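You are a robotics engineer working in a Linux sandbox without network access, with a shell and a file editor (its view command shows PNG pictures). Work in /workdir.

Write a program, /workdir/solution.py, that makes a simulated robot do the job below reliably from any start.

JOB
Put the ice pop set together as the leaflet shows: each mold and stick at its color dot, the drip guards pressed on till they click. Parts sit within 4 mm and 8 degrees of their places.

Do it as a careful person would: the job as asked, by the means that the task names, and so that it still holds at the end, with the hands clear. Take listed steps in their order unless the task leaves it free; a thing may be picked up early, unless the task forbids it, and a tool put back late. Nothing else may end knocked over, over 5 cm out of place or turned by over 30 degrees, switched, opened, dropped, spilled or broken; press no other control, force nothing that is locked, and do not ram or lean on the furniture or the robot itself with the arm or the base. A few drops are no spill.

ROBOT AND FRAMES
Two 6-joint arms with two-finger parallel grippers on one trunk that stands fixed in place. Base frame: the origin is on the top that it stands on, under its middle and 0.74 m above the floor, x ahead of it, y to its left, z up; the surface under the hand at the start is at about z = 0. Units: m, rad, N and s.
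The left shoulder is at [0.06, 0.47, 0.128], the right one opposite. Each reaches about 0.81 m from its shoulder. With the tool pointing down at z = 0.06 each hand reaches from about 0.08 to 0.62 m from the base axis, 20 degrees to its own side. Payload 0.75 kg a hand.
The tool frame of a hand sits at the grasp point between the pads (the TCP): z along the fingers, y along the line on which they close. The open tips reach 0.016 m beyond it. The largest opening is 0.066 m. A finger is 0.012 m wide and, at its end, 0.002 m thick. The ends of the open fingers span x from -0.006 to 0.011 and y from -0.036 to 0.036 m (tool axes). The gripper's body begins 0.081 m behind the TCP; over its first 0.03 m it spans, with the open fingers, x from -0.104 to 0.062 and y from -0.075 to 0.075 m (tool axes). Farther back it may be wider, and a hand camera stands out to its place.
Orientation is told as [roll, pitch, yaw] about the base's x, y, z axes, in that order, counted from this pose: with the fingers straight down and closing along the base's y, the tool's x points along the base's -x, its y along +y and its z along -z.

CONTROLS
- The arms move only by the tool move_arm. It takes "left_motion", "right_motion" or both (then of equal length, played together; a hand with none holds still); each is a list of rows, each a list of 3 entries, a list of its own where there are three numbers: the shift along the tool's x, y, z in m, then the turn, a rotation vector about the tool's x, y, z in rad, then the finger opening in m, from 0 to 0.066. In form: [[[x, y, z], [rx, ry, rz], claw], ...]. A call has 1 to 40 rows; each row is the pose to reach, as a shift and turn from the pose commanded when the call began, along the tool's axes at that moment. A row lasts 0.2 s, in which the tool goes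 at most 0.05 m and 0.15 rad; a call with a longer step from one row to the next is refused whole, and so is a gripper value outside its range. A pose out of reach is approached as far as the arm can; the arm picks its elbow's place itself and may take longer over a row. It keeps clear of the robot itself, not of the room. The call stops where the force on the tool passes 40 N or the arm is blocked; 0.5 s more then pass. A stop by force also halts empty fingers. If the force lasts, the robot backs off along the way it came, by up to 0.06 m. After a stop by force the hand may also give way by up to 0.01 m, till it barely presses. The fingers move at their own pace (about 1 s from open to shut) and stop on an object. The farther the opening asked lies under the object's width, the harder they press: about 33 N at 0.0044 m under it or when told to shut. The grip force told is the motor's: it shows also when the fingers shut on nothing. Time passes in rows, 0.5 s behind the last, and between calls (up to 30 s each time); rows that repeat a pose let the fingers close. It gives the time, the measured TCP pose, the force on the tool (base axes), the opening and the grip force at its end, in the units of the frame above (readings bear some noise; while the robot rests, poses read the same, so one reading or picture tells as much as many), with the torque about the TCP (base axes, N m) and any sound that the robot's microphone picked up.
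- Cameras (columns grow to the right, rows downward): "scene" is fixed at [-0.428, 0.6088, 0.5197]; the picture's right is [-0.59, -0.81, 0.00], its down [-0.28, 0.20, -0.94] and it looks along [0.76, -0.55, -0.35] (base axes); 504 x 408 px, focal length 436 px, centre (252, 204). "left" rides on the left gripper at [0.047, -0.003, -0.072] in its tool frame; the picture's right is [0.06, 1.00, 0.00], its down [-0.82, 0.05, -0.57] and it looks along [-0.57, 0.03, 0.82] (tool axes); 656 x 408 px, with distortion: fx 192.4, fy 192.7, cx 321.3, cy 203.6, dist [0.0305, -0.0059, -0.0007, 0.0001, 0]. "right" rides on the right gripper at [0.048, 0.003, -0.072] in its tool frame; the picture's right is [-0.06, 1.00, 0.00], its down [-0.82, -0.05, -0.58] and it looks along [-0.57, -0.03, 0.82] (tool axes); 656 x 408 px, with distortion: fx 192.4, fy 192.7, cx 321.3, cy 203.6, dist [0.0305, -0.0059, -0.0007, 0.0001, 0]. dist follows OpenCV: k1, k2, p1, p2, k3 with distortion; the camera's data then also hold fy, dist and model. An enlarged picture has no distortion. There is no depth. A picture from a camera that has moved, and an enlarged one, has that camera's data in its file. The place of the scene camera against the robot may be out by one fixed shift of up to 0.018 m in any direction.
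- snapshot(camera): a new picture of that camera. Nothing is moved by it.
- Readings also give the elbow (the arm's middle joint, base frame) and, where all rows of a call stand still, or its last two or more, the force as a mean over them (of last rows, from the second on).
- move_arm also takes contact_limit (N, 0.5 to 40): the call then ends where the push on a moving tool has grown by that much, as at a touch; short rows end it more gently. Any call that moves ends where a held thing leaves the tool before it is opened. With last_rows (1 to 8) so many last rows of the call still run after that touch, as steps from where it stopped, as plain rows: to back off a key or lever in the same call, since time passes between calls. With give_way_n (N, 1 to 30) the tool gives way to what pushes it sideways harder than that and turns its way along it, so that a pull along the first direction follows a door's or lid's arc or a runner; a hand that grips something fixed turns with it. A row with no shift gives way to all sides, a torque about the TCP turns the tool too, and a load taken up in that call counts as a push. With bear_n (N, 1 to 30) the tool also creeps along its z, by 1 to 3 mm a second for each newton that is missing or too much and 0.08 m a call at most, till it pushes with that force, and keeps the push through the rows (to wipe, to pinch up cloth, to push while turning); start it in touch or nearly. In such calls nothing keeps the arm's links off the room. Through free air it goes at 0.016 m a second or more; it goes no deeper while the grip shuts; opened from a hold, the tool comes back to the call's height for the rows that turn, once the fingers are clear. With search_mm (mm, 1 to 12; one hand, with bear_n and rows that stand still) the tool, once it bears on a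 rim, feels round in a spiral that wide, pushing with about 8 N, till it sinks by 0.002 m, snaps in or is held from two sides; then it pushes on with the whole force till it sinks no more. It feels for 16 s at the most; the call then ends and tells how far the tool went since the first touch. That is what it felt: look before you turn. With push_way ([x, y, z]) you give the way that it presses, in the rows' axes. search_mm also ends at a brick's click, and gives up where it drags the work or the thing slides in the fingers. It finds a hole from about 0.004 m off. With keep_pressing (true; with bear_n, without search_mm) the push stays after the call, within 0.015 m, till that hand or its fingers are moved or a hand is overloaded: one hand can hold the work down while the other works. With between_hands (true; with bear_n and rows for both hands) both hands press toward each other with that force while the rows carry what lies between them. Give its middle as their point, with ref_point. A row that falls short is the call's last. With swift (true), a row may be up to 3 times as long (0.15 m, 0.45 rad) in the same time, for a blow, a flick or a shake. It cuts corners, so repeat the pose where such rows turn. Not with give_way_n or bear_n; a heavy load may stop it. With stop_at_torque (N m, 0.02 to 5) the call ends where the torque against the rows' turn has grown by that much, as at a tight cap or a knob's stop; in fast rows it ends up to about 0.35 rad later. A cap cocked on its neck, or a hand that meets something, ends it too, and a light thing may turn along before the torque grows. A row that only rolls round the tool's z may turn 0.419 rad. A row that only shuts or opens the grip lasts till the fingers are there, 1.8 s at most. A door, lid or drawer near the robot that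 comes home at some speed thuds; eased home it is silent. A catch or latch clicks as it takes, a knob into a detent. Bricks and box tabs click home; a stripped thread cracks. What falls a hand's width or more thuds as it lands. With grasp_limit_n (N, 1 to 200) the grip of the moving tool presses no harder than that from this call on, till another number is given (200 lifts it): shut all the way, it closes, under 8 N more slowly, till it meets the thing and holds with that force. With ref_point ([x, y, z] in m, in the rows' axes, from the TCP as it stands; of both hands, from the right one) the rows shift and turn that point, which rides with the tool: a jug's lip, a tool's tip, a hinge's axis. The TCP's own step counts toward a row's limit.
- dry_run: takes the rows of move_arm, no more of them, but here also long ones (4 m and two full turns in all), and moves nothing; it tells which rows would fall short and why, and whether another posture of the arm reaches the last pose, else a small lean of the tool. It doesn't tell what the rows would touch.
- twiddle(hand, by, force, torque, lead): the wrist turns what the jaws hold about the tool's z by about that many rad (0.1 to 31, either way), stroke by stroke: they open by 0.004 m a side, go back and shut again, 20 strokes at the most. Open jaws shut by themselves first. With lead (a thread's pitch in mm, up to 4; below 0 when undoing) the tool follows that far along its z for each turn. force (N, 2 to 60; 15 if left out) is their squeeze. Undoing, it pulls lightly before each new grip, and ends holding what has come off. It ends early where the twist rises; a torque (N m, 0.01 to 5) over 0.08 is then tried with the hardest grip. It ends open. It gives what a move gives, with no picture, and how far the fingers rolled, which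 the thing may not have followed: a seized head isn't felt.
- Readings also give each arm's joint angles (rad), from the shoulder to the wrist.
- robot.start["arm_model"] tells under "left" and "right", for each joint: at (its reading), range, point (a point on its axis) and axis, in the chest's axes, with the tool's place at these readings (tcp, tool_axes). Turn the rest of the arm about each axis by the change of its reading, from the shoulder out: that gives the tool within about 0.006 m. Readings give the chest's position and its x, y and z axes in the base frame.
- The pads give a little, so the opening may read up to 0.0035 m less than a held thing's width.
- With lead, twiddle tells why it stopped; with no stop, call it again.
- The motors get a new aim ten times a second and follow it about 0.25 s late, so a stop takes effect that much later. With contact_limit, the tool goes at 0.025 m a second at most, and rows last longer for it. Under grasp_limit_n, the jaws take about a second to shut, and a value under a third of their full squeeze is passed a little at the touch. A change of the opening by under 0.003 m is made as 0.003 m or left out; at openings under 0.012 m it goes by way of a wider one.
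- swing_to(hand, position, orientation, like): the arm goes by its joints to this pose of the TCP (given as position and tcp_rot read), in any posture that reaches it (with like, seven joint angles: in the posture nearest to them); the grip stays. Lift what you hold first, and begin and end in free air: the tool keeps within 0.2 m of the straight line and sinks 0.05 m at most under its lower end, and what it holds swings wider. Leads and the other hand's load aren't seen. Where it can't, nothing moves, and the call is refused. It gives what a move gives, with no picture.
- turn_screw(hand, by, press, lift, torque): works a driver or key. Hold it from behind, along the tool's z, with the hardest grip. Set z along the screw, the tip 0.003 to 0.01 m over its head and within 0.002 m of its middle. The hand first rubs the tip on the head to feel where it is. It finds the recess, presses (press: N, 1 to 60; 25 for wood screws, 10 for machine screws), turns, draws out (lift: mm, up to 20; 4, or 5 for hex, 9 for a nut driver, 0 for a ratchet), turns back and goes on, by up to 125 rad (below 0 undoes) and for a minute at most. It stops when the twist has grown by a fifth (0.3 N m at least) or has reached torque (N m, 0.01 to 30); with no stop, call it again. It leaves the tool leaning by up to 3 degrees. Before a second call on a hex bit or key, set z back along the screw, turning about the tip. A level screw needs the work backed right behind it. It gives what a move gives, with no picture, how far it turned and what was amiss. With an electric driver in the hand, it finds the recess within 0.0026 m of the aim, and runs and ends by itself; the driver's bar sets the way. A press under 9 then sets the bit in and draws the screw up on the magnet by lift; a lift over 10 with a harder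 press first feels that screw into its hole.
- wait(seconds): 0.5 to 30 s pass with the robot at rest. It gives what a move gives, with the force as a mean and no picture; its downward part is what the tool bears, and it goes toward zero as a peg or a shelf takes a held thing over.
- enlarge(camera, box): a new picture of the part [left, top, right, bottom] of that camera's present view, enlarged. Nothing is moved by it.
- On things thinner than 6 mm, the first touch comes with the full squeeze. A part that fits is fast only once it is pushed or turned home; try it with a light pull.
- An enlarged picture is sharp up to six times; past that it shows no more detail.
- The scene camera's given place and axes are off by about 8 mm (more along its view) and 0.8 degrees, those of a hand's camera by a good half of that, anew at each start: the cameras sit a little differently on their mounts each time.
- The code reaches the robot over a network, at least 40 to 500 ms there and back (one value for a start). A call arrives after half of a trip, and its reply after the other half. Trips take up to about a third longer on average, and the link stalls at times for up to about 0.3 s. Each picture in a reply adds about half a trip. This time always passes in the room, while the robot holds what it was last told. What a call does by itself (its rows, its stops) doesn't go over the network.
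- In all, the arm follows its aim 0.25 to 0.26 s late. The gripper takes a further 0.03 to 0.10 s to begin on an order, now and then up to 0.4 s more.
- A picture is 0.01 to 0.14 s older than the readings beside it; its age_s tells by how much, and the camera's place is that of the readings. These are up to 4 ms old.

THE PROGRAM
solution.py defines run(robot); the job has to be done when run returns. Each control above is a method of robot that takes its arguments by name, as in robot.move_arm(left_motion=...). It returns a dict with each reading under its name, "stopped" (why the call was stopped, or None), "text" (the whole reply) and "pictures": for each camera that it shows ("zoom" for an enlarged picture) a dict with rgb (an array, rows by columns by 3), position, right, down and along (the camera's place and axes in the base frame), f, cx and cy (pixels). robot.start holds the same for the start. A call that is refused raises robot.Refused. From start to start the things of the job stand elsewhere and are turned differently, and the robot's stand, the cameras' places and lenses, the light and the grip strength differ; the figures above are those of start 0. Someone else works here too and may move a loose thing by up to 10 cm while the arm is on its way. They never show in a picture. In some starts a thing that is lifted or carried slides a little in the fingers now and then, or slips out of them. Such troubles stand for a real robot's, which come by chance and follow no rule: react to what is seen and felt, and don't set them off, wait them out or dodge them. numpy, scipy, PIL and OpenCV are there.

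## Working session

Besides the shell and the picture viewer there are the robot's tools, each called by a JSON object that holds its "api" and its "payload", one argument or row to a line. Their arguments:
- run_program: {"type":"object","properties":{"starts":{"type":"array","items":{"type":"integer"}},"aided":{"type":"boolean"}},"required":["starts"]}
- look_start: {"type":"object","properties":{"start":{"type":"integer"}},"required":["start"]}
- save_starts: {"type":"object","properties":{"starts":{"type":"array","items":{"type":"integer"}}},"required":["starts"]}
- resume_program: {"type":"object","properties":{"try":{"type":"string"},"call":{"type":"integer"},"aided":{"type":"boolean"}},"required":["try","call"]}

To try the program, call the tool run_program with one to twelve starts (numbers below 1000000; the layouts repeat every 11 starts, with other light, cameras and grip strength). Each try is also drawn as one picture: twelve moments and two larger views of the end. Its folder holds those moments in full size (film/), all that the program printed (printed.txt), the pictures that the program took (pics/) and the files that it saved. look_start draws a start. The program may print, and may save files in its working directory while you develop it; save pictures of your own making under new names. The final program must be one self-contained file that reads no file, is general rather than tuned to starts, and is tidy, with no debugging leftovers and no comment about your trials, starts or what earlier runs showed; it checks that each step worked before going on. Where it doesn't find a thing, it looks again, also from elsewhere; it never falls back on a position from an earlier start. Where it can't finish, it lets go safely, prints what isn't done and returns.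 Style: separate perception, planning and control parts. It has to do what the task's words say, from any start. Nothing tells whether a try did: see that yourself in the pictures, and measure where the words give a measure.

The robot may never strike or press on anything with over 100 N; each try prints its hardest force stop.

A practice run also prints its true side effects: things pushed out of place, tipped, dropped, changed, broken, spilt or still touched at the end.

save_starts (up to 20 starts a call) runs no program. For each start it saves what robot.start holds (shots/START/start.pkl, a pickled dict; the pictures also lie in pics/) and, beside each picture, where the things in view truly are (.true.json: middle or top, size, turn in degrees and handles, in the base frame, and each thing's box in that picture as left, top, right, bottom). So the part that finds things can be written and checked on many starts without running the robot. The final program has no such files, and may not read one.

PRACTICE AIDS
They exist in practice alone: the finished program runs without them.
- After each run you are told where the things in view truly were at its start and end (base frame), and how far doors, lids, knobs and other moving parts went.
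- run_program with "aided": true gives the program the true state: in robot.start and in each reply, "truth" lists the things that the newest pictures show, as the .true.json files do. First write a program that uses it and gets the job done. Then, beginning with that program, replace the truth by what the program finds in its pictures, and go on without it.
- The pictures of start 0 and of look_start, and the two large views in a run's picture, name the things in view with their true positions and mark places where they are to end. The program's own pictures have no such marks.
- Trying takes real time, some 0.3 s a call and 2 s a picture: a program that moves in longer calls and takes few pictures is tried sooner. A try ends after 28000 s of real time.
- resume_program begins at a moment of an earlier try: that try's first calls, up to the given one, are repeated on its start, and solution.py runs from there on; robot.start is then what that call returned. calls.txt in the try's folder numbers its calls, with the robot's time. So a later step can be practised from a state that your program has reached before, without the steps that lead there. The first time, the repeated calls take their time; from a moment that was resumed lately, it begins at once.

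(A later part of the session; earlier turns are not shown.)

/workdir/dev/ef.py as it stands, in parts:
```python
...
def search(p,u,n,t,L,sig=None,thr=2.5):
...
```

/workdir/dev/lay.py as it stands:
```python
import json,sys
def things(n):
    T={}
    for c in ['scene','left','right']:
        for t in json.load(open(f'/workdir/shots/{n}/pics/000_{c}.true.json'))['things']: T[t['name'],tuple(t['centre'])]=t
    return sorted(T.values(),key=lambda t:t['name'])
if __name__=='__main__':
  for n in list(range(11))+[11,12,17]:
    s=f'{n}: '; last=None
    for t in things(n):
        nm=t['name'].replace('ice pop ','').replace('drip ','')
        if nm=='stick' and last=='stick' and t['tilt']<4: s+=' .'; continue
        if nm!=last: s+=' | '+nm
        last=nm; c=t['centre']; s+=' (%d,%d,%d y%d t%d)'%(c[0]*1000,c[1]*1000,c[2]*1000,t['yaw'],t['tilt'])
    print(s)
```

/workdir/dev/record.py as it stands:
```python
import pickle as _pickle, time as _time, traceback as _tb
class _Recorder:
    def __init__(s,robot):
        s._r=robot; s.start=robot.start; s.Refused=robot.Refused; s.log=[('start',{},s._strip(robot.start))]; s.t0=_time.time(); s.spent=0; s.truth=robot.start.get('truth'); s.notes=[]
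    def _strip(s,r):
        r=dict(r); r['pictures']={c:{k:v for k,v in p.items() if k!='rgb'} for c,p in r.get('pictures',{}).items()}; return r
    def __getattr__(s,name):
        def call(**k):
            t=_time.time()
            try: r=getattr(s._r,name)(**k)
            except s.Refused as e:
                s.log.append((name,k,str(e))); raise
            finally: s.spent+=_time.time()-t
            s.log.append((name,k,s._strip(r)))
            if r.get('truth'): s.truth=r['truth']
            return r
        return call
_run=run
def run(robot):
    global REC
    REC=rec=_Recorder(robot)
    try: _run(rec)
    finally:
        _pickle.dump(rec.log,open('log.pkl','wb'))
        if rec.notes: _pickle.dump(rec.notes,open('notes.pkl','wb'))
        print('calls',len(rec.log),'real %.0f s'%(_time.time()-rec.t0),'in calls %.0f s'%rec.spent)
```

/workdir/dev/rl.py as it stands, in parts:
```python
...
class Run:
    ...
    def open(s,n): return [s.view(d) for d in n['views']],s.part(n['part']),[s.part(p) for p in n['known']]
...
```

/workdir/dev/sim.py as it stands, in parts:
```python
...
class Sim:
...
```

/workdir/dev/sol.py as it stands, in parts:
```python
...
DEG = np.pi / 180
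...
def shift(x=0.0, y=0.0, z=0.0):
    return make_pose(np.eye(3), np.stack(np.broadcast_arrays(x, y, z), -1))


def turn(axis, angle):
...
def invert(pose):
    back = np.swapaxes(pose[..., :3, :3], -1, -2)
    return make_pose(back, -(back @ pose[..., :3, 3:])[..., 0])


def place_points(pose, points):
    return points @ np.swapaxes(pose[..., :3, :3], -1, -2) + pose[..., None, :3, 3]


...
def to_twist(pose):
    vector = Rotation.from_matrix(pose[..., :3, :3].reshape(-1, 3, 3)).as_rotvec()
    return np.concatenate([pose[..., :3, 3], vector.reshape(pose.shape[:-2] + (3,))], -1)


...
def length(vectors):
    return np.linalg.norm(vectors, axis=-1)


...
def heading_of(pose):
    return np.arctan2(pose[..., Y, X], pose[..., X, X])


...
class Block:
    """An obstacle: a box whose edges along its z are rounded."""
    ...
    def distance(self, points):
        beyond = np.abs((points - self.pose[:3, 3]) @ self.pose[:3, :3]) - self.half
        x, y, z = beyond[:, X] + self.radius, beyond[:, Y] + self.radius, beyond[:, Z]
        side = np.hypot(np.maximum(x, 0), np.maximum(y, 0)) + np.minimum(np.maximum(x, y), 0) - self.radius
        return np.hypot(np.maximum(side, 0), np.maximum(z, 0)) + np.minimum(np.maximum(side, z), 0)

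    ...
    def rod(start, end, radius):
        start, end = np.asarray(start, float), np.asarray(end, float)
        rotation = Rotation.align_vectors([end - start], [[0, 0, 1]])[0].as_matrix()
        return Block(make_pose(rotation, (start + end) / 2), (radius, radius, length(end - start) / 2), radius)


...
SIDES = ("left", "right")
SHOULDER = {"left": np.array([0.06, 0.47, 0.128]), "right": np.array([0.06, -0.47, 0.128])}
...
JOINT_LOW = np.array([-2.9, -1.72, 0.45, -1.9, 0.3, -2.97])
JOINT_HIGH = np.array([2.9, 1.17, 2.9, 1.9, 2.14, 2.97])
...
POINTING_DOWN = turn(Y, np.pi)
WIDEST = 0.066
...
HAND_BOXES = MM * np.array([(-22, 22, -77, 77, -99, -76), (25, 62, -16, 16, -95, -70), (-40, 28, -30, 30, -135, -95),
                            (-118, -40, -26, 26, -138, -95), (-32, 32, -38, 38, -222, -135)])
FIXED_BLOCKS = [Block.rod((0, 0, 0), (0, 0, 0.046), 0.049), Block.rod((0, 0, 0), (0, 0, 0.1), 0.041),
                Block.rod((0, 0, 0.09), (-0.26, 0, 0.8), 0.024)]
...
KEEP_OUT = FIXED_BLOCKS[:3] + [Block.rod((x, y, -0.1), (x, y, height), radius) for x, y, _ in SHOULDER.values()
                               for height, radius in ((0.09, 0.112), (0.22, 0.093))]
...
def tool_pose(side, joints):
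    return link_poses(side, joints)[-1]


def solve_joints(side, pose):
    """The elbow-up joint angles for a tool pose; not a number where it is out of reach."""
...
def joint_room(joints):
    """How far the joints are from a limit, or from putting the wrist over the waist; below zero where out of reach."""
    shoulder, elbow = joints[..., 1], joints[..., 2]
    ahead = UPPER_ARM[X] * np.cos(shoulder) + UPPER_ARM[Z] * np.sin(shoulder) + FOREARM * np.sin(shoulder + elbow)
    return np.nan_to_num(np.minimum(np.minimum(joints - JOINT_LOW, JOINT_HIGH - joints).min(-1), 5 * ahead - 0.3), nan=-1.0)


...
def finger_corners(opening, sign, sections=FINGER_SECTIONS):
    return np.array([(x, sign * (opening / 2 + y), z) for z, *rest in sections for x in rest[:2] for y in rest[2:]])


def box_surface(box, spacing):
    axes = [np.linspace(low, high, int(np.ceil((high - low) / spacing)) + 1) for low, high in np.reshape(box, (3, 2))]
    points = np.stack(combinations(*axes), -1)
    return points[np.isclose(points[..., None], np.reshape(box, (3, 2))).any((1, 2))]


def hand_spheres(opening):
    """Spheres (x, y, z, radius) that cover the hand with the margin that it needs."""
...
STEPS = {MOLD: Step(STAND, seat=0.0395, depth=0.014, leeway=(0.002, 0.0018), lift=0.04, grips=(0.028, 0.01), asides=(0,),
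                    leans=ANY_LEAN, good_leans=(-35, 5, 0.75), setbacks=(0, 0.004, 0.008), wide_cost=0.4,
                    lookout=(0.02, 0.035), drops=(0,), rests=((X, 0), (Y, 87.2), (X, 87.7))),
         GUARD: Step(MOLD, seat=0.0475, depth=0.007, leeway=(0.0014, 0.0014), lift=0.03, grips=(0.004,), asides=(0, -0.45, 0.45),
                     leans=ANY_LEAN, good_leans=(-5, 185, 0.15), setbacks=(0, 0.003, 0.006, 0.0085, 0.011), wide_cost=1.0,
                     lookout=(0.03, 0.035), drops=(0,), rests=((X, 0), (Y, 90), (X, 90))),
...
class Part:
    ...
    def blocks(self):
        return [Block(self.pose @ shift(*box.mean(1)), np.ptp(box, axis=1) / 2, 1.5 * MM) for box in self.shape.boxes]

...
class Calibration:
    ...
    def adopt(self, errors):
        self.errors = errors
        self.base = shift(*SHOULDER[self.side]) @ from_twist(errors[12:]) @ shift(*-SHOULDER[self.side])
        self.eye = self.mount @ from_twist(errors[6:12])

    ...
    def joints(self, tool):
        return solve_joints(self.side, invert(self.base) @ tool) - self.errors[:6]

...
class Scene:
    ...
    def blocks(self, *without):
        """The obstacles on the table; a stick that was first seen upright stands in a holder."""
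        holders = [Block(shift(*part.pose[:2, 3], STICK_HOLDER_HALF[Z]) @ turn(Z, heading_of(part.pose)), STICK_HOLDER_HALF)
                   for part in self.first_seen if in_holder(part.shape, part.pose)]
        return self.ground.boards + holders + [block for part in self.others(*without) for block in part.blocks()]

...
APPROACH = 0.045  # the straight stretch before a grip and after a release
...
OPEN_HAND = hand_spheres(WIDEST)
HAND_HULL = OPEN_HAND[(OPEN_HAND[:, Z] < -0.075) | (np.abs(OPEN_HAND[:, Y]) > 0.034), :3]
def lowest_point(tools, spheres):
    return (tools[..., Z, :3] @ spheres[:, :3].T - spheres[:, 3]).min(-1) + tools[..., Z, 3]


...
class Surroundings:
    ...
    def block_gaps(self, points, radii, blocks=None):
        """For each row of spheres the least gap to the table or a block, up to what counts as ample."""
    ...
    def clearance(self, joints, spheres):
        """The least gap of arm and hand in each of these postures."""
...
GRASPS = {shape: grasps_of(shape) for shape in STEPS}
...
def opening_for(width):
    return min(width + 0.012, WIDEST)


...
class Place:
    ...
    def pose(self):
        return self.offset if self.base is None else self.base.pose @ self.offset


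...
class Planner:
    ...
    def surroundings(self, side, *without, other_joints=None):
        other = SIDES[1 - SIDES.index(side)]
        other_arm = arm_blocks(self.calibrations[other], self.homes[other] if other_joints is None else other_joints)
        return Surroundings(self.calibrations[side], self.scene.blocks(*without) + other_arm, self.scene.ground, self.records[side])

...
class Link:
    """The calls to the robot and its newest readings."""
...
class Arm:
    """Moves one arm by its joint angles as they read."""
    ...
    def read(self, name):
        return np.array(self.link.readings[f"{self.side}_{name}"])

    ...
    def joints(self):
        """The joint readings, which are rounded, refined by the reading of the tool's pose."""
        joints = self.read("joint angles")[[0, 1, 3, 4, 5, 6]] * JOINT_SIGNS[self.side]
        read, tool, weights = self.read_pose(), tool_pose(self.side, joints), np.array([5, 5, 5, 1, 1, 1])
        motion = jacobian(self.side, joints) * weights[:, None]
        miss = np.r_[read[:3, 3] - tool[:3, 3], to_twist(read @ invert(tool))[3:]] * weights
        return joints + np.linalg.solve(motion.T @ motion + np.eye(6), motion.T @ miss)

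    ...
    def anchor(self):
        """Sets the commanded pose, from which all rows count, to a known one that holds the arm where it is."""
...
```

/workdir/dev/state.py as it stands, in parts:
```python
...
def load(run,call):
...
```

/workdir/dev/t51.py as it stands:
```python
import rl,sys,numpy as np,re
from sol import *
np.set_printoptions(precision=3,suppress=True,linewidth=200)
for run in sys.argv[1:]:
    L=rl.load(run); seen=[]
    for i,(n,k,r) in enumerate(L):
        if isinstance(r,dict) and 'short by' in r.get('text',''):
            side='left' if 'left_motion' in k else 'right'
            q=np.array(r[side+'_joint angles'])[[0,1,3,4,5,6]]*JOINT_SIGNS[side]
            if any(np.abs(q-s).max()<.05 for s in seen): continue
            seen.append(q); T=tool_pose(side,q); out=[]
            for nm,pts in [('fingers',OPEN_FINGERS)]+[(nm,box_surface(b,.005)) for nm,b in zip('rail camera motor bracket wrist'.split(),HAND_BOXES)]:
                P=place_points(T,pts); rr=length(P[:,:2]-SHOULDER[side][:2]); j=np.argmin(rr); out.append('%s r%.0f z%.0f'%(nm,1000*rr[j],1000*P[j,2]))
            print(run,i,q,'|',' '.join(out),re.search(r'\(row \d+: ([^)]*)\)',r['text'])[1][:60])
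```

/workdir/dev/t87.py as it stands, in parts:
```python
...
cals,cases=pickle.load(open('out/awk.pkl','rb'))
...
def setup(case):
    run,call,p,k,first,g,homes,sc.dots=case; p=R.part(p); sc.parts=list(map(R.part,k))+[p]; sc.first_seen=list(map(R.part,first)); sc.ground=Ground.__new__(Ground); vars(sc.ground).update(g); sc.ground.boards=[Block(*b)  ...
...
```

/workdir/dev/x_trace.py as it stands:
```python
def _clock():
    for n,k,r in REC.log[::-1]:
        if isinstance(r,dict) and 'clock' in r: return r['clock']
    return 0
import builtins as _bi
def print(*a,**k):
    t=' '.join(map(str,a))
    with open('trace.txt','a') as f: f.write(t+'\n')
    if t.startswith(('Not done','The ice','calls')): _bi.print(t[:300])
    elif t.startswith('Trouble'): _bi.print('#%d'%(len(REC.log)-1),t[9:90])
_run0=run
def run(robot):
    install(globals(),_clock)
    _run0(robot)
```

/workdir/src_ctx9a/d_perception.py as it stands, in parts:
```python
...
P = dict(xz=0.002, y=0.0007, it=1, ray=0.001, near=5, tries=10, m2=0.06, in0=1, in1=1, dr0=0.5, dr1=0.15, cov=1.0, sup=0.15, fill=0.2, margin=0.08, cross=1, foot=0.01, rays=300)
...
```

```bash
cd /workdir/dev; export OMP_NUM_THREADS=1 OPENBLAS_NUM_THREADS=1; cat x_dry.py | cut -c1-300; ls ../runs/019_start0 ../runs/020_start0; head -c 2500 ../runs/020_start0/printed.txt; cat ../mk.sh; sed -i 's/OPEN_FINGERS/np.vstack([finger_corners(WIDEST,g) for g in (-1,1)])/' t51.py; python t51.py 023_start7 023_start18 023_start9 023_start6 023_start8 023_start14 | cut -c1-260
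```

```text
def run(robot):
    link=Link(robot); arms={h:Arm(link,h) for h in SIDES}
    for a in arms.values(): a.anchor()
    def probe(h,key,T,opening):
        q=solve_joints(h,T[0]); q0=arms[h].joints(); lead=tool_pose(h,np.linspace(q0,solve_joints(h,shift(z=max(0,.25-T[0,2,3]))@T[0]),7)[1:])
        if not np.isfinite(lead).all() or not np.isfinite(q).all(): return
        tw=to_twist(invert(arms[h].aim)@np.concatenate([lead,T]))
        try: txt=robot.dry_run(**{h+'_motion':[[t[:3].tolist(),t[3:].tolist(),opening] for t in tw]})['text']
        except robot.Refused as e: txt='REFUSED '+str(e)
        REC.notes.append((h,key,T,opening,txt))
    for d in (0,22,45,68,90,120):
        for z,roll,op in ((.02,0,.048),(.02,90,.048),(.06,0,.048),(.1,0,.048),(.1,90,.048),(.16,90,.048),(.02,90,.01)):
            r=np.linspace(0.24,0.075,34)
            probe('right',('base',d,z,roll,op),shift(.06,-.47,z)@turn(Z,d*DEG)@shift(r)@turn(Z,roll*DEG)@POINTING_DOWN,op)
    for d in (0,45,90,135,160):
        for z,roll in ((.02,0),(.02,90),(.02,-90),(.1,0),(.1,90),(.2,0)):
            r=np.linspace(0.2,0.002,34)
            probe('left',('pole',d,z,roll),shift(r*np.cos(d*DEG),r*np.sin(d*DEG),z)@turn(Z,(roll-90)*DEG)@POINTING_DOWN,.048)
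../runs/019_start0:
calls.txt
film
film.png
log.pkl
notes.pkl
pics
printed.txt
solution.py

../runs/020_start0:
calls.txt
film
film.png
log.pkl
notes.pkl
pics
printed.txt
solution.py
calls 75 real 54 s in calls 54 s
#!/bin/bash
# traced dev build
cd /workdir; python build.py dev dev/trace_hooks.py dev/x_trace.py "$@"
023_start7 169 [-0.005 -0.543  2.793 -0.553  0.679 -1.759] | fingers r119 z104 rail r102 z123 camera r169 z142 motor r103 z150 bracket r86 z124 wrist r77 z232 the arm would meet the robot's body; short by 0.005 m and 0.
023_start7 180 [-0.129 -0.485  2.758 -0.527  0.613 -1.881] | fingers r137 z103 rail r121 z123 camera r186 z142 motor r117 z151 bracket r87 z121 wrist r88 z233 the arm would meet the robot's body; short by 0.004 m and 0.
023_start18 179 [-0.01  -0.532  2.787 -0.543  0.682 -1.751] | fingers r119 z103 rail r102 z123 camera r170 z142 motor r105 z150 bracket r89 z125 wrist r80 z232 the arm would meet the robot's body; short by 0.005 m and 0.
023_start18 190 [-0.126 -0.485  2.761 -0.532  0.614 -1.859] | fingers r136 z103 rail r119 z122 camera r185 z141 motor r116 z150 bracket r88 z120 wrist r88 z232 the arm would meet the robot's body; short by 0.004 m and 0.
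```

```bash
cd /workdir/dev; python - <<'EOF'
import pickle
N=pickle.load(open('../runs/020_start0/notes.pkl','rb'))
for n in N[:3]+N[20:22]: print(n[0],n[1],n[4][:900]); print()
EOF
cat x_trace.py | cut -c1-250; cat ../build.py | cut -c1-200
```

```text
right ('base', 0, 0.02, 0, 0.048) right hand would fall short: row 28, 29, 30, 31, 32, 33, 34, 35, 36, 37, 38, 39, 40 (row 28: the arm would meet the robot's body; short by 0.003 m and 0.0 rad; no clear posture reaches the last pose from here)

right ('base', 0, 0.02, 90, 0.048) right hand would fall short: row 22, 23, 24, 25, 26, 27, 28, 29, 30, 31, 32, 33, 34, 35, 36, 37, 38, 39, 40 (row 22: the arm would meet the robot's body; short by 0.007 m and 0.0 rad; no clear posture reaches the last pose from here)

right ('base', 0, 0.06, 0, 0.048) right hand would fall short: row 31, 32, 33, 34, 35, 36, 37, 38, 39, 40 (row 31: the arm would meet the robot's body; short by 0.007 m and 0.0 rad; no clear posture reaches the last pose from here)

right ('base', 45, 0.02, 90, 0.01) right hand would fall short: row 21, 22, 23, 24, 25, 26, 27, 28, 29, 30, 31, 32, 33, 34, 35, 36, 37, 38, 39, 40 (row 21: the arm would meet the robot's body; short by 0.008 m and 0.0 rad; no clear posture reaches the last pose from here)

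right ('base', 68, 0.02, 0, 0.048) right hand would fall short: row 29, 30, 31, 32, 33, 34, 35, 36, 37, 38, 39, 40 (row 29: the arm would meet the robot's body; short by 0.007 m and 0.0 rad; no clear posture reaches the last pose from here)

def _clock():
    for n,k,r in REC.log[::-1]:
        if isinstance(r,dict) and 'clock' in r: return r['clock']
    return 0
import builtins as _bi
def print(*a,**k):
    t=' '.join(map(str,a))
    with open('trace.txt','a') as f: f.write(t+'\n')
    if t.startswith(('Not done','The ice','calls')): _bi.print(t[:300])
    elif t.startswith('Trouble'): _bi.print('#%d'%(len(REC.log)-1),t[9:90])
_run0=run
def run(robot):
    install(globals(),_clock)
    _run0(robot)
import glob,sys
parts=[open(f).read().rstrip('\n') for f in sorted(glob.glob('/workdir/src/*.py'))]
text='\n\n\n'.join(parts)+'\n'
open('/workdir/dev/sol.py','w').write(text)
if len(sys.argv)>1 and sys.argv[1]=='final': open('/workdir/solution.py','w').write(text)
elif len(sys.argv)>1:
    extra=''.join(open(f).read()+'\n' for f in sys.argv[1:] if f!='dev')
    open('/workdir/solution.py','w').write(text+'\n\n'+extra+'\n\n'+open('/workdir/dev/record.py').read())
print(len(text.splitlines()),'lines')
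```

```bash
cd /workdir/dev; export OMP_NUM_THREADS=1 OPENBLAS_NUM_THREADS=1; cat > t88.py <<'EOF'
from t87 import *
for case in cases:
    if (case[0][4:],case[1]) not in (('start10',376),('start10',227),('start0',390),('start5',323)): continue
    p=setup(case); print(case[0],p.shape.name,(p.pose[:3,3]*1000).round(),'yaw %.0f'%np.degrees(heading_of(p.pose)),p.pose[2,:3].round(2))
    for a in job.arms: a.calibration.adopt(cals[1][a.side])
    side='right' if p.pose[1,3]<0 else 'left'; ar=P.surroundings(side,p); rows=[]
    for w,G,c in GRASPS[p.shape]:
        T=p.pose@G; way=np.stack([T,T@shift(z=-APPROACH),shift(z=STEPS[p.shape].lift)@T],1); tilt=np.degrees(np.arccos(-T[:,2,2])); sp=hand_spheres(opening_for(w)); q=ar.calibration.joints(way)
        for i in np.flatnonzero((tilt<70)&np.isfinite(q).all((1,2))&(lowest_point(T,sp)>0)):
            H=place_points(way[i],sp[:,:3]); lim=np.minimum(q[i]-JOINT_LOW,JOINT_HIGH-q[i]).min(0)
            g=[ar.block_gaps(H,sp[:,3],FIXED_BLOCKS).min(),ar.block_gaps(H,sp[:,3],ar.blocks[len(FIXED_BLOCKS):]).min(),ar.block_gaps(place_points(tool_pose(side,q[i]),HAND_HULL),0.,KEEP_OUT).min()]
            rows.append((min(*g,(joint_room(q[i]).min()-.05)*.1),'w%.0f tilt %2.0f cost %.1f dir %s camside %s fixed %5.1f things %5.1f keep %5.1f room %.2f (j%d %.2f) all %.1f'%(w*1000,tilt[i],c[i],T[i,:2,2].round(1),T[i,:2,0].round(1),*np.array(g)*1000,joint_room(q[i]).min(),lim.argmin(),lim.min(),1000*ar.clearance(q[i],sp).min())))
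    for r in sorted(rows,key=lambda r:-r[0])[:11]: print('   ',r[1])
EOF
python t88.py
```

```text
022_start0 drip guard [ 199. -485.   13.] yaw -109 [-0.58 -0.01  0.82]
    w36 tilt 45 cost 0.7 dir [-0.3  0.6] camside [-0.9  0. ] fixed  22.9 things  20.9 keep  21.4 room 0.47 (j2 0.47) all 0.2
    w36 tilt 38 cost 1.1 dir [-0.1  0.6] camside [-1.   0.2] fixed  30.0 things  22.2 keep  19.9 room 0.37 (j2 0.37) all 1.4
    w36 tilt 38 cost 0.7 dir [-0.1  0.6] camside [-1.   0.2] fixed  20.9 things  22.4 keep  10.5 room 0.33 (j2 0.33) all 1.6
    w36 tilt 45 cost 1.1 dir [-0.3  0.6] camside [-0.9  0. ] fixed   9.9 things  20.6 keep   8.4 room 0.43 (j2 0.43) all 0.3
    w36 tilt 38 cost 1.1 dir [-0.1  0.6] camside [-1.   0.2] fixed   7.8 things  21.6 keep   4.8 room 0.29 (j2 0.29) all 1.8
    w36 tilt 35 cost 0.9 dir [0.2 0.5] camside [-0.9  0.3] fixed  14.8 things  21.5 keep  -2.7 room 0.21 (j2 0.21) all -2.7
    w36 tilt 35 cost 0.4 dir [0.2 0.5] camside [-0.9  0.3] fixed   4.2 things  21.0 keep -11.5 room 0.18 (j2 0.18) all -11.5
    w58 tilt 55 cost 2.0 dir [-0.3 -0.8] camside [0.2 0.5] fixed   5.0 things   7.8 keep -15.5 room 0.12 (j5 0.12) all -15.5
    w58 tilt 55 cost 1.9 dir [-0.3 -0.8] camside [0.2 0.5] fixed   3.4 things   6.8 keep -16.6 room 0.12 (j5 0.12) all -16.6
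    w58 tilt 55 cost 1.8 dir [-0.3 -0.8] camside [0.2 0.5] fixed   1.8 things   6.1 keep -17.7 room 0.12 (j5 0.12) all -17.7
    w58 tilt 55 cost 1.6 dir [-0.3 -0.8] camside [0.2 0.5] fixed   0.0 things   4.6 keep -19.1 room 0.11 (j5 0.11) all -19.1
022_start5 drip guard [ 193. -465.   12.] yaw 177 [-0.5   0.    0.86]
    w58 tilt 12 cost 2.1 dir [-0.2  0. ] camside [-1.  0.] fixed  26.9 things   1.4 keep   6.6 room 0.28 (j2 0.28) all 1.4
    w58 tilt 12 cost 2.0 dir [-0.2  0. ] camside [-1.  0.] fixed  25.5 things   0.9 keep   6.1 room 0.27 (j2 0.27) all 0.9
    w58 tilt 12 cost 1.9 dir [-0.2  0. ] camside [-1.  0.] fixed  24.2 things  -0.4 keep   5.5 room 0.26 (j2 0.26) all -0.4
    w58 tilt 12 cost 1.7 dir [-0.2  0. ] camside [-1.  0.] fixed  18.9 things   4.5 keep  -0.4 room 0.25 (j2 0.25) all -0.4
    w58 tilt 12 cost 1.6 dir [-0.2  0. ] camside [-1.  0.] fixed  22.1 things  -0.5 keep   4.3 room 0.25 (j2 0.25) all -0.5
    w58 tilt 12 cost 1.7 dir [-0.2  0. ] camside [-1.  0.] fixed  23.0 things  -0.9 keep   4.9 room 0.26 (j2 0.26) all -0.9
    w58 tilt 12 cost 1.6 dir [-0.2  0. ] camside [-1.  0.] fixed  17.6 things   4.3 keep  -1.0 room 0.24 (j2 0.24) all -1.0
    w58 tilt 12 cost 1.4 dir [-0.2  0. ] camside [-1.  0.] fixed  16.6 things   4.6 keep  -1.5 room 0.24 (j2 0.24) all -1.5
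    w58 tilt 12 cost 1.3 dir [-0.2  0. ] camside [-1.  0.] fixed  15.8 things   5.2 keep  -2.1 room 0.23 (j2 0.23) all -2.1
    w58 tilt 12 cost 1.1 dir [-0.2  0. ] camside [-1.  0.] fixed  14.7 things   4.2 keep  -2.7 room 0.22 (j2 0.22) all -2.7
    w58 tilt 22 cost 1.4 dir [-0.4  0. ] camside [-0.9  0. ] fixed  16.9 things  -3.1 keep  11.5 room 0.33 (j2 0.33) all -3.1
023_start10 mold [190. 341.  11.] yaw 39 [-1.   -0.06  0.03]
    w50 tilt  4 cost 1.9 dir [0.1 0. ] camside [-0.2  1. ] fixed  30.0 things  30.0 keep  17.4 room 0.24 (j2 0.24) all 7.6
    w50 tilt  4 cost 1.7 dir [0.1 0. ] camside [-0.2  1. ] fixed  30.0 things  30.0 keep  15.7 room 0.23 (j2 0.23) all 3.6
    w50 tilt  4 cost 1.6 dir [0.1 0. ] camside [-0.2  1. ] fixed  21.6 things  30.0 keep   0.3 room 0.19 (j2 0.19) all 0.3
    w50 tilt  4 cost 1.4 dir [0.1 0. ] camside [-0.2  1. ] fixed  19.6 things  30.0 keep   0.3 room 0.18 (j2 0.18) all 0.3
    w50 tilt  4 cost 1.1 dir [0.1 0. ] camside [-0.2  1. ] fixed  17.9 things  30.0 keep   0.2 room 0.18 (j2 0.18) all 0.2
    w50 tilt 47 cost 1.6 dir [-0.1  0.7] camside [ 0.2 -0.7] fixed  28.8 things   7.5 keep  25.8 room -0.06 (j5 -0.06) all 3.3
    w50 tilt 47 cost 1.4 dir [-0.1  0.7] camside [ 0.2 -0.7] fixed  26.4 things   7.0 keep  23.3 room -0.06 (j5 -0.06) all 0.6
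    w50 tilt 47 cost 1.9 dir [-0.1  0.7] camside [ 0.2 -0.7] fixed  30.0 things  -3.4 keep  30.0 room -0.06 (j5 -0.06) all -3.4
    w50 tilt 23 cost 1.7 dir [ 0.1 -0.4] camside [-0.1  0.9] fixed  -4.3 things  30.0 keep -25.2 room 0.01 (j2 0.01) all -25.2
    w50 tilt  4 cost 1.7 dir [0.1 0. ] camside [ 0.2 -1. ] fixed   3.6 things  30.0 keep -25.9 room 0.21 (j2 0.21) all -25.9
    w50 tilt  4 cost 1.9 dir [0.1 0. ] camside [ 0.2 -1. ] fixed   3.4 things  30.0 keep -26.0 room 0.22 (j2 0.22) all -26.0
023_start10 drip guard [ 199. -465.   18.] yaw -72 [ 0.01 -0.01  1.  ]
    w36 tilt 16 cost 1.1 dir [-0.3 -0.1] camside [-0.9 -0.3] fixed  15.0 things  -0.3 keep  -0.7 room 0.27 (j2 0.27) all -0.7
    w36 tilt 16 cost 1.0 dir [-0.3 -0.1] camside [-0.9 -0.3] fixed  12.5 things  -0.2 keep  -1.3 room 0.27 (j2 0.27) all -1.3
    w36 tilt 16 cost 0.9 dir [-0.3 -0.1] camside [-0.9 -0.3] fixed  10.1 things  -0.0 keep  -2.0 room 0.26 (j2 0.26) all -2.0
    w36 tilt 16 cost 0.1 dir [-0.3 -0.1] camside [-0.9 -0.3] fixed  16.7 things  -2.7 keep   9.2 room 0.29 (j2 0.29) all -2.7
    w36 tilt 16 cost 0.8 dir [-0.3 -0.1] camside [-0.9 -0.3] fixed   7.3 things  -0.1 keep  -2.8 room 0.26 (j2 0.26) all -2.8
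    w36 tilt  1 cost 0.9 dir [-0. -0.] camside [-1.  -0.3] fixed  22.3 things   7.0 keep  -2.8 room 0.20 (j2 0.20) all -2.8
    w36 tilt  1 cost 0.8 dir [-0. -0.] camside [-1.  -0.3] fixed  22.3 things   4.9 keep  -2.8 room 0.19 (j2 0.19) all -2.8
    w36 tilt  1 cost 0.6 dir [-0. -0.] camside [-1.  -0.3] fixed  21.8 things   2.6 keep  -2.9 room 0.19 (j2 0.19) all -2.9
    w36 tilt  1 cost 0.5 dir [-0. -0.] camside [-1.  -0.3] fixed  19.5 things   0.8 keep  -2.9 room 0.18 (j2 0.18) all -2.9
    w58 tilt 64 cost 2.0 dir [-0.3  0.9] camside [ 0.1 -0.4] fixed   5.1 things   7.2 keep  -2.6 room 0.02 (j5 0.02) all -2.6
    w36 tilt 16 cost 0.3 dir [-0.3 -0.1] camside [-0.9 -0.3] fixed  18.2 things  -3.4 keep  10.0 room 0.30 (j2 0.30) all -3.4
```

```bash
cd /workdir/dev; cat > x_dry2.py <<'EOF'
def run(robot):
    import re,time
    link=Link(robot); arms={h:Arm(link,h) for h in SIDES}
    for a in arms.values(): a.anchor()
    rng=np.random.default_rng(int(abs(robot.start['left_position'][0])*1e4)); t0=time.time(); count=0
    while count<420:
        h=SIDES[rng.integers(2)]; sg=1 if h=='right' else -1; pole=rng.random()<.3; c=np.zeros(3) if pole else SHOULDER[h]*(1,1,0)
        d=(-sg*rng.uniform(-20,150) if pole else sg*rng.uniform(-50,140))*DEG; z=rng.choice([.012,.025,.05,.08,.11,.15,.2]); lean=rng.choice([0,8,15,25,35,45,55,65])*DEG; head=rng.uniform(0,2*np.pi); roll=rng.uniform(0,2*np.pi)
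        O=turn(Z,head)@turn(Y,lean)@turn(Z,roll)@POINTING_DOWN; at=lambda r:shift(c[0]+r*np.cos(d),c[1]+r*np.sin(d),z)@O
        r=np.arange(.4,.0,-.002); T=at(r); H=place_points(T,HAND_HULL); g=np.min([b.distance(H.reshape(-1,3)).reshape(len(r),-1).min(1) for b in KEEP_OUT],0)
        if not (g<0).any() or g[0]<.03: continue
        i=np.argmax(g<.024); T=at(r[i]-np.arange(33)*.002); q=solve_joints(h,T); j=np.argmax(g<0)-i
        if j>28 or joint_room(q[:j+5]).min()<-.02 or lowest_point(T[0],OPEN_HAND)<0 or np.abs(np.diff(q[:j+5],axis=0)).max()>.2: continue
        T=T[np.cumprod(joint_room(q)>-.04)>0]; up=solve_joints(h,shift(z=max(0,.26-z))@at(r[i]+.04)); out=at(r[i]+.04)
        if joint_room(up)<-.02: continue
        lead=np.concatenate([tool_pose(h,np.linspace(arms[h].joints(),up,7)[1:]),out[None]])
        tw=to_twist(invert(arms[h].aim)@np.concatenate([lead,T])); op=float(rng.choice([.01,.048,.066]))
        try: txt=robot.dry_run(**{h+'_motion':[[t[:3].tolist(),t[3:].tolist(),op] for t in tw]})['text']
        except robot.Refused as e: txt='REFUSED '+str(e)
        REC.notes.append((h,(pole,d,z,lean),T,op,txt)); count+=1
EOF
cd ..; python build.py dev dev/x_dry2.py; cd dev; python - <<'EOF'
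import time,pickle,types,numpy as np
src=open('sol.py').read()+open('x_dry2.py').read().replace('count<420','count<30'); G={'REC':types.SimpleNamespace(notes=[])}; exec(src,G)
import sim; s=sim.Sim(0); s.dry_run=lambda **k:{'text':''}; t=time.time(); G['run'](s); print(time.time()-t,[ (n[0][0],n[1][0],len(n[2])) for n in G['REC'].notes])
EOF
```

```text
2288 lines
0.9499063491821289 [('l', False, 33), ('l', False, 33), ('l', True, 33), ('r', False, 33), ('r', False, 33), ('r', True, 33), ('l', True, 33), ('r', False, 33), ('r', False, 33), ('r', False, 33), ('r', False, 33), ('r', True, 33), ('l', False, 33), ('l', False, 33), ('l', False, 33), ('l', False, 33), ('r', False, 33), ('r', False, 33), ('l', True, 33), ('l', False, 33), ('l', False, 33), ('l', True, 33), ('l', False, 33), ('l', False, 33), ('r', True, 33), ('l', True, 33), ('r', False, 33), ('l', True, 33), ('r', False, 33), ('r', False, 33)]
```

{"api": "run_program", "payload": {
  "starts": [0,1,2],
  "aided": true
}}

```text
start 0: the program ran to its end; ended at 40 s after 422 calls; force stops 0; side effects: none; picture: runs/024_start0/film.png
truly, at the start (base frame, m): ice pop stand middle [0.239, -0.045, 0.009], turned 107.0 degrees; ice pop mold middle [0.472, 0.3, 0.012], turned -170.0 degrees; ice pop stick middle [0.35, -0.318, 0.064], turned -90.0 degrees; ice pop mold middle [0.216, 0.189, 0.053], turned 94.0 degrees; ice pop stick middle [0.35, -0.444, 0.064], turned -90.0 degrees; ice pop mold middle [0.352, 0.158, 0.053], turned -90.0 degrees; ice pop stick middle [0.35, -0.256, 0.064], turned -90.0 degrees; ice pop mold middle [0.275, 0.279, 0.053], turned -139.0 degrees; ice pop stick middle [0.35, -0.382, 0.064], turned -90.0 degrees; drip guard middle [0.262, -0.239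, 0.017], turned -179.0 degrees; drip guard middle [0.245, -0.319, 0.017], turned -90.0 degrees; drip guard middle [0.285, -0.392, 0.017], turned -124.0 degrees; drip guard middle [0.201, -0.481, 0.013], turned -109.0 degrees; stick board middle [0.295, -0.35, 0.022], turned -90.0 degrees; leaflet middle [0.554, -0.396, 0.133], turned -89.0 degrees; mold board middle [0.3, 0.2, 0.012], turned -90.0 degrees
truly, at the end (base frame, m): ice pop stand middle [0.239, -0.045, 0.009], turned 107.0 degrees; ice pop mold middle [0.472, 0.3, 0.012], turned -170.0 degrees; ice pop stick middle [0.35, -0.318, 0.064], turned -90.0 degrees; ice pop mold middle [0.216, 0.189, 0.053], turned 94.0 degrees; ice pop stick middle [0.35, -0.444, 0.064], turned -90.0 degrees; ice pop mold middle [0.352, 0.158, 0.053], turned -90.0 degrees; ice pop stick middle [0.35, -0.256, 0.064], turned -90.0 degrees; ice pop mold middle [0.275, 0.279, 0.053], turned -139.0 degrees; ice pop stick middle [0.35, -0.382, 0.064], turned -90.0 degrees; drip guard middle [0.262, -0.239, 0.017], turned -179.0 degrees; drip guard middle [0.245, -0.319, 0.017], turned -90.0 degrees; drip guard middle [0.285, -0.392, 0.017], turned -124.0 degrees; drip guard middle [0.201, -0.481, 0.013], turned -109.0 degrees; stick board middle [0.295, -0.35, 0.022], turned -90.0 degrees; leaflet middle [0.554, -0.396, 0.133], turned -89.0 degrees; mold board middle [0.3, 0.2, 0.012], turned -90.0 degrees
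calls 423 real 249 s in calls 237 s

start 1: the program ran to its end; ended at 112 s after 422 calls; force stops 0; side effects: none; picture: runs/024_start1/film.png
truly, at the start (base frame, m): ice pop stand middle [0.22, -0.049, 0.009], turned 155.0 degrees; ice pop mold middle [0.367, 0.343, 0.012], turned -92.0 degrees; ice pop stick middle [0.356, -0.315, 0.064], turned -91.0 degrees; ice pop mold middle [0.128, 0.093, 0.012], turned -162.0 degrees; ice pop stick middle [0.354, -0.442, 0.064], turned -91.0 degrees; ice pop mold middle [0.304, 0.122, 0.053], turned 87.0 degrees; ice pop stick middle [0.357, -0.253, 0.064], turned -91.0 degrees; ice pop mold middle [0.123, 0.218, 0.012], turned 12.0 degrees; ice pop stick middle [0.355, -0.38, 0.064], turned -91.0 degrees; drip guard middle [0.252, -0.253, 0.017], turned -91.0 degrees; drip guard middle [0.251, -0.315, 0.017], turned -91.0 degrees; drip guard middle [0.25, -0.377, 0.017], turned -91.0 degrees; drip guard middle [0.215, -0.46, 0.017], turned -64.0 degrees; mold board middle [0.295, 0.197, 0.012], turned -88.0 degrees; stick board middle [0.3, -0.347, 0.022], turned -91.0 degrees; leaflet middle [0.578, -0.444, 0.133], turned -89.0 degrees
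truly, at the end (base frame, m): ice pop stand middle [0.22, -0.049, 0.009], turned 155.0 degrees; ice pop mold middle [0.367, 0.343, 0.012], turned -92.0 degrees; ice pop stick middle [0.356, -0.315, 0.064], turned -91.0 degrees; ice pop mold middle [0.128, 0.093, 0.012], turned -162.0 degrees; ice pop stick middle [0.354, -0.442, 0.064], turned -91.0 degrees; ice pop mold middle [0.304, 0.122, 0.053], turned 87.0 degrees; ice pop stick middle [0.357, -0.253, 0.064], turned -91.0 degrees; ice pop mold middle [0.123, 0.218, 0.012], turned 12.0 degrees; ice pop stick middle [0.355, -0.38, 0.064], turned -91.0 degrees; drip guard middle [0.252, -0.253, 0.017], turned -91.0 degrees; drip guard middle [0.251, -0.315, 0.017], turned -91.0 degrees; drip guard middle [0.25, -0.377, 0.017], turned -91.0 degrees; drip guard middle [0.215, -0.46, 0.017], turned -64.0 degrees; mold board middle [0.295, 0.197, 0.012], turned -88.0 degrees; stick board middle [0.3, -0.347, 0.022], turned -91.0 degrees; leaflet middle [0.578, -0.444, 0.133], turned -89.0 degrees
calls 423 real 370 s in calls 358 s

start 2: the program ran to its end; ended at 72 s after 422 calls; force stops 0; side effects: none; picture: runs/024_start2/film.png
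truly, at the start (base frame, m): ice pop stand middle [0.212, -0.047, 0.009], turned 18.0 degrees; ice pop mold middle [0.402, 0.286, 0.053], turned -115.0 degrees; ice pop stick middle [0.367, -0.316, 0.064], turned -92.0 degrees; ice pop mold middle [0.257, 0.151, 0.053], turned -86.0 degrees; ice pop stick middle [0.362, -0.442, 0.064], turned -92.0 degrees; ice pop mold middle [0.361, 0.069, 0.012], turned -91.0 degrees; ice pop stick middle [0.37, -0.254, 0.064], turned -92.0 degrees; ice pop mold middle [0.301, 0.271, 0.053], turned -178.0 degrees; ice pop stick middle [0.365, -0.38, 0.064], turned -92.0 degrees; drip guard middle [0.305, -0.218, 0.015], turned -174.0 degrees; drip guard middle [0.262, -0.313, 0.017], turned -92.0 degrees; drip guard middle [0.217, -0.388, 0.017], turned 167.0 degrees; drip guard middle [0.23, -0.47, 0.015], turned -121.0 degrees; leaflet middle [0.576, -0.462, 0.133], turned -87.0 degrees; stick board middle [0.311, -0.346, 0.022], turned -92.0 degrees; mold board middle [0.305, 0.197, 0.012], turned -86.0 degrees
truly, at the end (base frame, m): ice pop stand middle [0.212, -0.047, 0.009], turned 18.0 degrees; ice pop mold middle [0.402, 0.286, 0.053], turned -115.0 degrees; ice pop stick middle [0.367, -0.316, 0.064], turned -92.0 degrees; ice pop mold middle [0.257, 0.151, 0.053], turned -86.0 degrees; ice pop stick middle [0.362, -0.442, 0.064], turned -92.0 degrees; ice pop mold middle [0.361, 0.069, 0.012], turned -91.0 degrees; ice pop stick middle [0.37, -0.254, 0.064], turned -92.0 degrees; ice pop mold middle [0.301, 0.271, 0.053], turned -178.0 degrees; ice pop stick middle [0.365, -0.38, 0.064], turned -92.0 degrees; drip guard middle [0.305, -0.218, 0.015], turned -174.0 degrees; drip guard middle [0.262, -0.313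, 0.017], turned -92.0 degrees; drip guard middle [0.217, -0.388, 0.017], turned 167.0 degrees; drip guard middle [0.23, -0.47, 0.015], turned -121.0 degrees; leaflet middle [0.576, -0.462, 0.133], turned -87.0 degrees; stick board middle [0.311, -0.346, 0.022], turned -92.0 degrees; mold board middle [0.305, 0.197, 0.012], turned -86.0 degrees
calls 423 real 266 s in calls 251 s
```

```bash
cd /workdir/dev; cat > t89.py <<'EOF'
import pickle,re,glob,collections,numpy as np
from sol import *
np.set_printoptions(precision=3,suppress=True,linewidth=200)
N=sum((pickle.load(open(f,'rb')) for f in sorted(glob.glob('../runs/024_start*/notes.pkl'))),[])
why=collections.Counter(); D=[]
for n in N:
    if not isinstance(n,tuple): continue
    h,(pole,d,z,lean),T,op,txt=n
    m=re.search(r'short: row ([\d, ]+) \(row (\d+): ([^;]*); short by ([\d.]+) m and ([\d.]+)',txt)
    if not m: why[txt[:50]]+=1; first=len(T); sb=0
    else:
        rows=[int(x) for x in m[1].split(',')]; why[m[3]]+=1
        if rows[0]<=8 or 'body' not in m[3]: why['skip']+=1; continue
        first=rows[0]-8; sb=float(m[4])
    if txt.startswith('REF'): continue
    D.append((h,pole,d,z,lean,op,T,first,sb))
pickle.dump(D,open('out/dry.pkl','wb'))
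if __name__=='__main__':
    print(why,len(D))
    for pole in (0,1):
        g=[]
        for h,p,d,z,lean,op,T,first,sb in D:
            if p==pole and first<len(T):
                H=place_points(T[max(first-2,0)],HAND_HULL); g.append((1000*min(b.distance(H).min() for b in KEEP_OUT),z,op,sb))
        g=np.array(g); print('pole' if pole else 'shoulder',len(g),'never',sum(x[1]==pole and x[7]==len(x[6]) for x in D),'gap at contact pct',np.percentile(g[:,0],[0,1,5,25,50,75,95,99,100]).round(),'short',np.percentile(g[:,3],[5,50,95]))
        for z in np.unique(g[:,1]): print('  z',z,np.percentile(g[g[:,1]==z,0],[0,5,25,50,75,95,100]).round())
        for o in np.unique(g[:,2]): print('  op',o,np.percentile(g[g[:,2]==o,0],[0,5,25,50,75,95,100]).round())
EOF
python t89.py
```

```text
Counter({"the arm would meet the robot's body": 587, 'every row is in reach': 498, 'skip': 236, 'joint 6 at its end (1 is at the shoulder)': 157, 'the arm would meet the other arm': 16, 'the arm is stretched': 1, 'joint 5 at its end (1 is at the shoulder)': 1}) 1024
shoulder 359 never 490 gap at contact pct [-32. -30. -26. -12.  -4.   1.   4.   7.  19.] short [0.003 0.004 0.005]
  z 0.025 [-24. -17.  -6.  -1.   2.   4.   6.]
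  z 0.05 [-29. -21.  -8.  -2.   0.   4.   7.]
  z 0.08 [-32. -27. -17.  -8.  -1.   4.  19.]
  z 0.11 [-30. -29. -20. -11.  -2.   3.   6.]
  z 0.15 [-32. -32. -32. -32. -32. -31. -31.]
  op 0.01 [-29. -27. -16.  -5.   1.   4.   7.]
  op 0.048 [-32. -27. -11.  -4.   0.   3.   7.]
  op 0.066 [-32. -23. -10.  -4.   0.   4.  19.]
pole 167 never 8 gap at contact pct [-22. -20. -16.  -9.  -6.  -2.   4.   5.   6.] short [0.003 0.004 0.005]
  z 0.025 [-14. -13. -10.  -4.   0.   2.   2.]
  z 0.05 [-19. -11.  -9.  -6.  -2.   6.   6.]
  z 0.08 [-22. -13. -11.  -9.  -6.   5.   5.]
  z 0.11 [-21. -17. -10.  -6.  -3.  -1.  -1.]
  z 0.15 [-17. -15.  -8.  -6.  -2.  -0.   1.]
  z 0.2 [-20. -16.  -6.  -2.  -0.   2.   5.]
  op 0.01 [-22. -17.  -9.  -6.  -1.   2.   5.]
  op 0.048 [-20. -15. -10.  -6.  -2.   5.   6.]
  op 0.066 [-19. -13.  -9.  -5.  -1.   2.   5.]
```

```bash
cd /workdir/dev; cat > t90.py <<'EOF'
import pickle,numpy as np,cv2
from sol import *
D=pickle.load(open('out/dry.pkl','rb'))
parts=[('fingers',np.vstack([np.linspace(a,b,5) for g in (-1,1) for a,b in zip(finger_corners(WIDEST,g)[:-4],finger_corners(WIDEST,g)[4:])]))]+[(nm,box_surface(b,.012)) for nm,b in zip('rail camera motor bracket wrist'.split(),HAND_BOXES)]
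zs=np.arange(0,.30,.015)
for pole,sel in ((0,lambda d:d<100),(1,lambda d:True)):
  print('pole' if pole else 'shoulder','z   ',' '.join('%3.0f'%(1000*z) for z in zs))
  for nm,pts in parts:
    R=[]
    for h,p,d,z,lean,op,T,first,sb in D:
        if p!=pole or not sel(abs(d)/DEG): continue
        P=place_points(T[max(first-2,0)] if first<len(T) else T[-1],pts); c=np.zeros(2) if pole else SHOULDER[h][:2]; r=length(P[:,:2]-c); k=(P[:,2]/.015).astype(int)
        R.append([r[k==i].min(initial=.999) for i in range(len(zs))])
    R=np.sort(np.array(R),0); print('  %-10s'%nm,' '.join('%3.0f'%(1000*x) for x in R[1]))
EOF
python t90.py
```

```text
shoulder z      0  15  30  45  60  75  90 105 120 135 150 165 180 195 210 225 240 255 270 285
  fingers    113 108 107 102 102  75  67  58  54  54  52  52  53  51  51  45  38  38  38  44
  rail       999 146 122 106 108  98  85  78  68  60  58  53  51  51  52  46  36  29  29  29
  camera     999 182 125 111 105  76  68  65  58  56  56  52  52  52  48  28  28  18   9   8
  motor      999 999 999 178 151 131 114  99  96  85  77  75  72  68  61  59  41  41  41  31
  bracket    231 126 110 109 100  85  72  60  55  53  51  53  52  51  51  51   5   5   5   5
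  wrist      999 999 999 999 197 142 110  94  79  71  66  69  65  57  52  41  29  25  11  17
pole z      0  15  30  45  60  75  90 105 120 135 150 165 180 195 210 225 240 255 270 285
  fingers     52  51  50  39  32  30  23  15   7   4   3   1   5   3   6   6   6   6   9  26
  rail       999 999 151 139  37  28  23  17  11  18   5   5   6   3   4   4   5   8   3   2
  camera     999 999 999 138  72  31  20  14   8   8   3   4   4   7   3   4   6  10   6   4
  motor      999 999 999 999 163  97  56  24  18  14  10  13  13   6   9   6   4   4   4   3
  bracket    999 999 188 174  45  47  39  28  15  15   4   5   2   2   4   5   4   9   8   5
  wrist      999 999 999 999 999 204 181  92  53  33   5   4   5   8   5   6   4   5   4   4
```

```bash
cd /workdir/dev; cat > t91.py <<'EOF'
import pickle,numpy as np,cv2
from sol import *
np.set_printoptions(precision=2,suppress=True,linewidth=200)
D=[d for d in pickle.load(open('out/dry.pkl','rb')) if not d[1]]
parts=[('fingers',np.vstack([np.linspace(a,b,5) for g in (-1,1) for a,b in zip(finger_corners(WIDEST,g)[:-4],finger_corners(WIDEST,g)[4:])]))]+[(nm,box_surface(b,.012)) for nm,b in zip('rail camera motor bracket wrist'.split(),HAND_BOXES)]
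names=sum([[n]*len(p) for n,p in parts],[]); pts=np.vstack([p for n,p in parts])
low=Block.rod((0,0,-.1),(0,0,.07),.1)
rows=[]
for h,p,d,z,lean,op,T,first,sb in D:
    t=T[max(first-2,0)] if first<len(T) else T[-1]; P=place_points(t,pts)-SHOULDER[h]*(1,1,0); g=low.distance(P); q=solve_joints(h,t); rows.append((first<len(T),g.min(),names[g.argmin()],P[g.argmin()],q,h,P))
B=[r for r in rows if r[0]]; F=[r for r in rows if not r[0]]
print('blocked gap to low rod',np.percentile([r[1] for r in B],[0,5,25,50,75,90,95,100])*1000,'free',np.percentile([r[1] for r in F],[0,1,5,25,50])*1000)
for nm in set(names): 
    g=[r[1]*1000 for r in B if r[2]==nm]; f=[r[1]*1000 for r in F if r[2]==nm]
    if g: print(nm,len(g),np.percentile(g,[0,5,25,50,75,95,100]).round(),'free',len(f),np.percentile(f,[0,5,25]).round() if f else '')
for r in sorted(B,key=lambda r:-r[1])[:28]:
    W=r[6]@turn(Z,r[4][0])[:3,:3]; i=np.argmin(length(W[:,:2])+10*(W[:,2]>.2)); print('%.0f'%(1000*r[1]),r[2],(r[3]*1000).round(),r[5],r[4],'nearest',names[i],(W[i]*1000).round())
EOF
python t91.py
```

```text
blocked gap to low rod [-0.51  6.03 12.31 15.   17.85 20.84 22.19 49.83] free [-6.65  8.22 18.05 30.73 59.25]
bracket 6 [-1.  1.  5. 12. 16. 18. 18.] free 27 [-7. 10. 20.]
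fingers 324 [ 1.  6. 12. 15. 18. 23. 50.] free 434 [ 8. 21. 33.]
rail 20 [ 4.  8. 13. 15. 17. 19. 19.] free 9 [ 4.  5. 13.]
camera 9 [ 8.  8. 10. 13. 15. 16. 16.] free 20 [ 2.  5. 16.]
50 fingers [ 76.   5. 120.] left [-0.79 -0.35  2.51  0.43  1.85 -0.3 ] nearest fingers [ 53.  29. 140.]
42 fingers [ 67.  95. 109.] right [ 1.57 -0.2   2.49 -0.4   1.92 -1.46] nearest fingers [ 47. -33. 200.]
36 fingers [ -58. -121.   79.] left [-2.56 -0.31  2.48  0.21  1.36 -0.48] nearest camera [106.  16. 165.]
35 fingers [117. -62.  85.] left [-1.41 -0.03  2.51  0.42  1.75  0.85] nearest fingers [ 57.  30. 130.]
29 fingers [-85. -91.  86.] left [-2.81 -0.63  2.77  0.75  0.83 -2.88] nearest wrist [ 90.  20. 192.]
28 fingers [-98.  66.  92.] right [ 2.72 -0.41  2.45 -0.25  1.47  2.57] nearest fingers [ 94.  -2. 163.]
28 fingers [-95. -64.  94.] left [-2.37 -0.69  2.56 -0.    1.28  0.68] nearest fingers [ 80. -31. 155.]
27 fingers [-89. -67.  94.] left [-2.51 -0.25  2.38  0.17  1.6  -2.73] nearest fingers [102.   6. 102.]
25 fingers [  47. -115.   76.] left [-1.92 -0.15  2.5   0.37  1.7  -2.03] nearest fingers [ 59.  27. 137.]
25 fingers [-28.  79.  95.] right [ 1.97 -0.35  2.47  0.14  1.62  0.19] nearest fingers [ 73.  -3. 102.]
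24 fingers [ 95. -69.  86.] right [-1.38 -0.52  2.59  0.53  1.42 -2.9 ] nearest rail [ 77.   5. 156.]
23 fingers [106. -55.  83.] right [-0.87 -0.14  2.39  0.1   1.49 -0.53] nearest fingers [110.  45.  83.]
23 fingers [-86. -68.  91.] left [-2.65 -0.44  2.47  0.24  1.48 -2.97] nearest fingers [100. -18. 152.]
23 fingers [107. -49.  84.] right [-0.56 -0.82  2.79 -0.09  0.75 -1.44] nearest rail [ 71.  -1. 137.]
23 fingers [107.  42.  87.] left [ 0.19 -0.46  2.49  0.26  1.47 -0.25] nearest camera [ 89.  16. 189.]
23 fingers [95. 68. 85.] left [ 1.13 -0.63  2.66 -0.29  1.09 -1.82] nearest rail [ 66. -34. 175.]
23 fingers [ 96. -63.  87.] right [-1.32  0.07  2.54  0.76  1.51 -0.07] nearest fingers [89. 60. 97.]
22 fingers [102.  62.  81.] left [ 0.81 -0.49  2.56 -0.1   1.18 -2.02] nearest rail [ 85. -28. 165.]
22 fingers [80. 80. 88.] left [ 0.7  -0.09  2.34  0.04  1.5  -1.26] nearest fingers [113.   9.  88.]
22 fingers [100.  63.  83.] left [ 0.73 -0.53  2.6  -0.29  1.12  1.98] nearest rail [ 81. -26. 178.]
22 fingers [88. 72. 87.] left [ 1.51 -0.21  2.57 -0.57  1.4  -1.01] nearest rail [ 84. -21. 143.]
22 fingers [106.  54.  80.] left [ 0.43 -0.21  2.39  0.04  1.39 -1.77] nearest fingers [115.  14. 122.]
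22 fingers [92. 72. 84.] right [ 1.12 -0.62  2.59 -0.41  1.37  0.12] nearest camera [ 70. -31. 185.]
22 fingers [-102.  -65.   77.] left [-2.45 -0.56  2.6   0.13  1.18  0.18] nearest camera [ 86.  14. 154.]
22 fingers [103. -60.  80.] right [-0.51 -0.31  2.44  0.06  1.62  1.99] nearest fingers [ 71.  17. 159.]
22 fingers [104.  53.  83.] left [ 1.25 -0.15  2.5  -0.49  1.44  1.9 ] nearest fingers [ 91. -34. 127.]
22 fingers [96. 72. 79.] right [ 0.54 -0.22  2.4   0.09  1.39 -1.86] nearest fingers [114.  17. 122.]
21 fingers [107.  56.  76.] left [ 0.18 -0.47  2.66 -0.    0.96  2.56] nearest bracket [ 49. -43. 188.]
```

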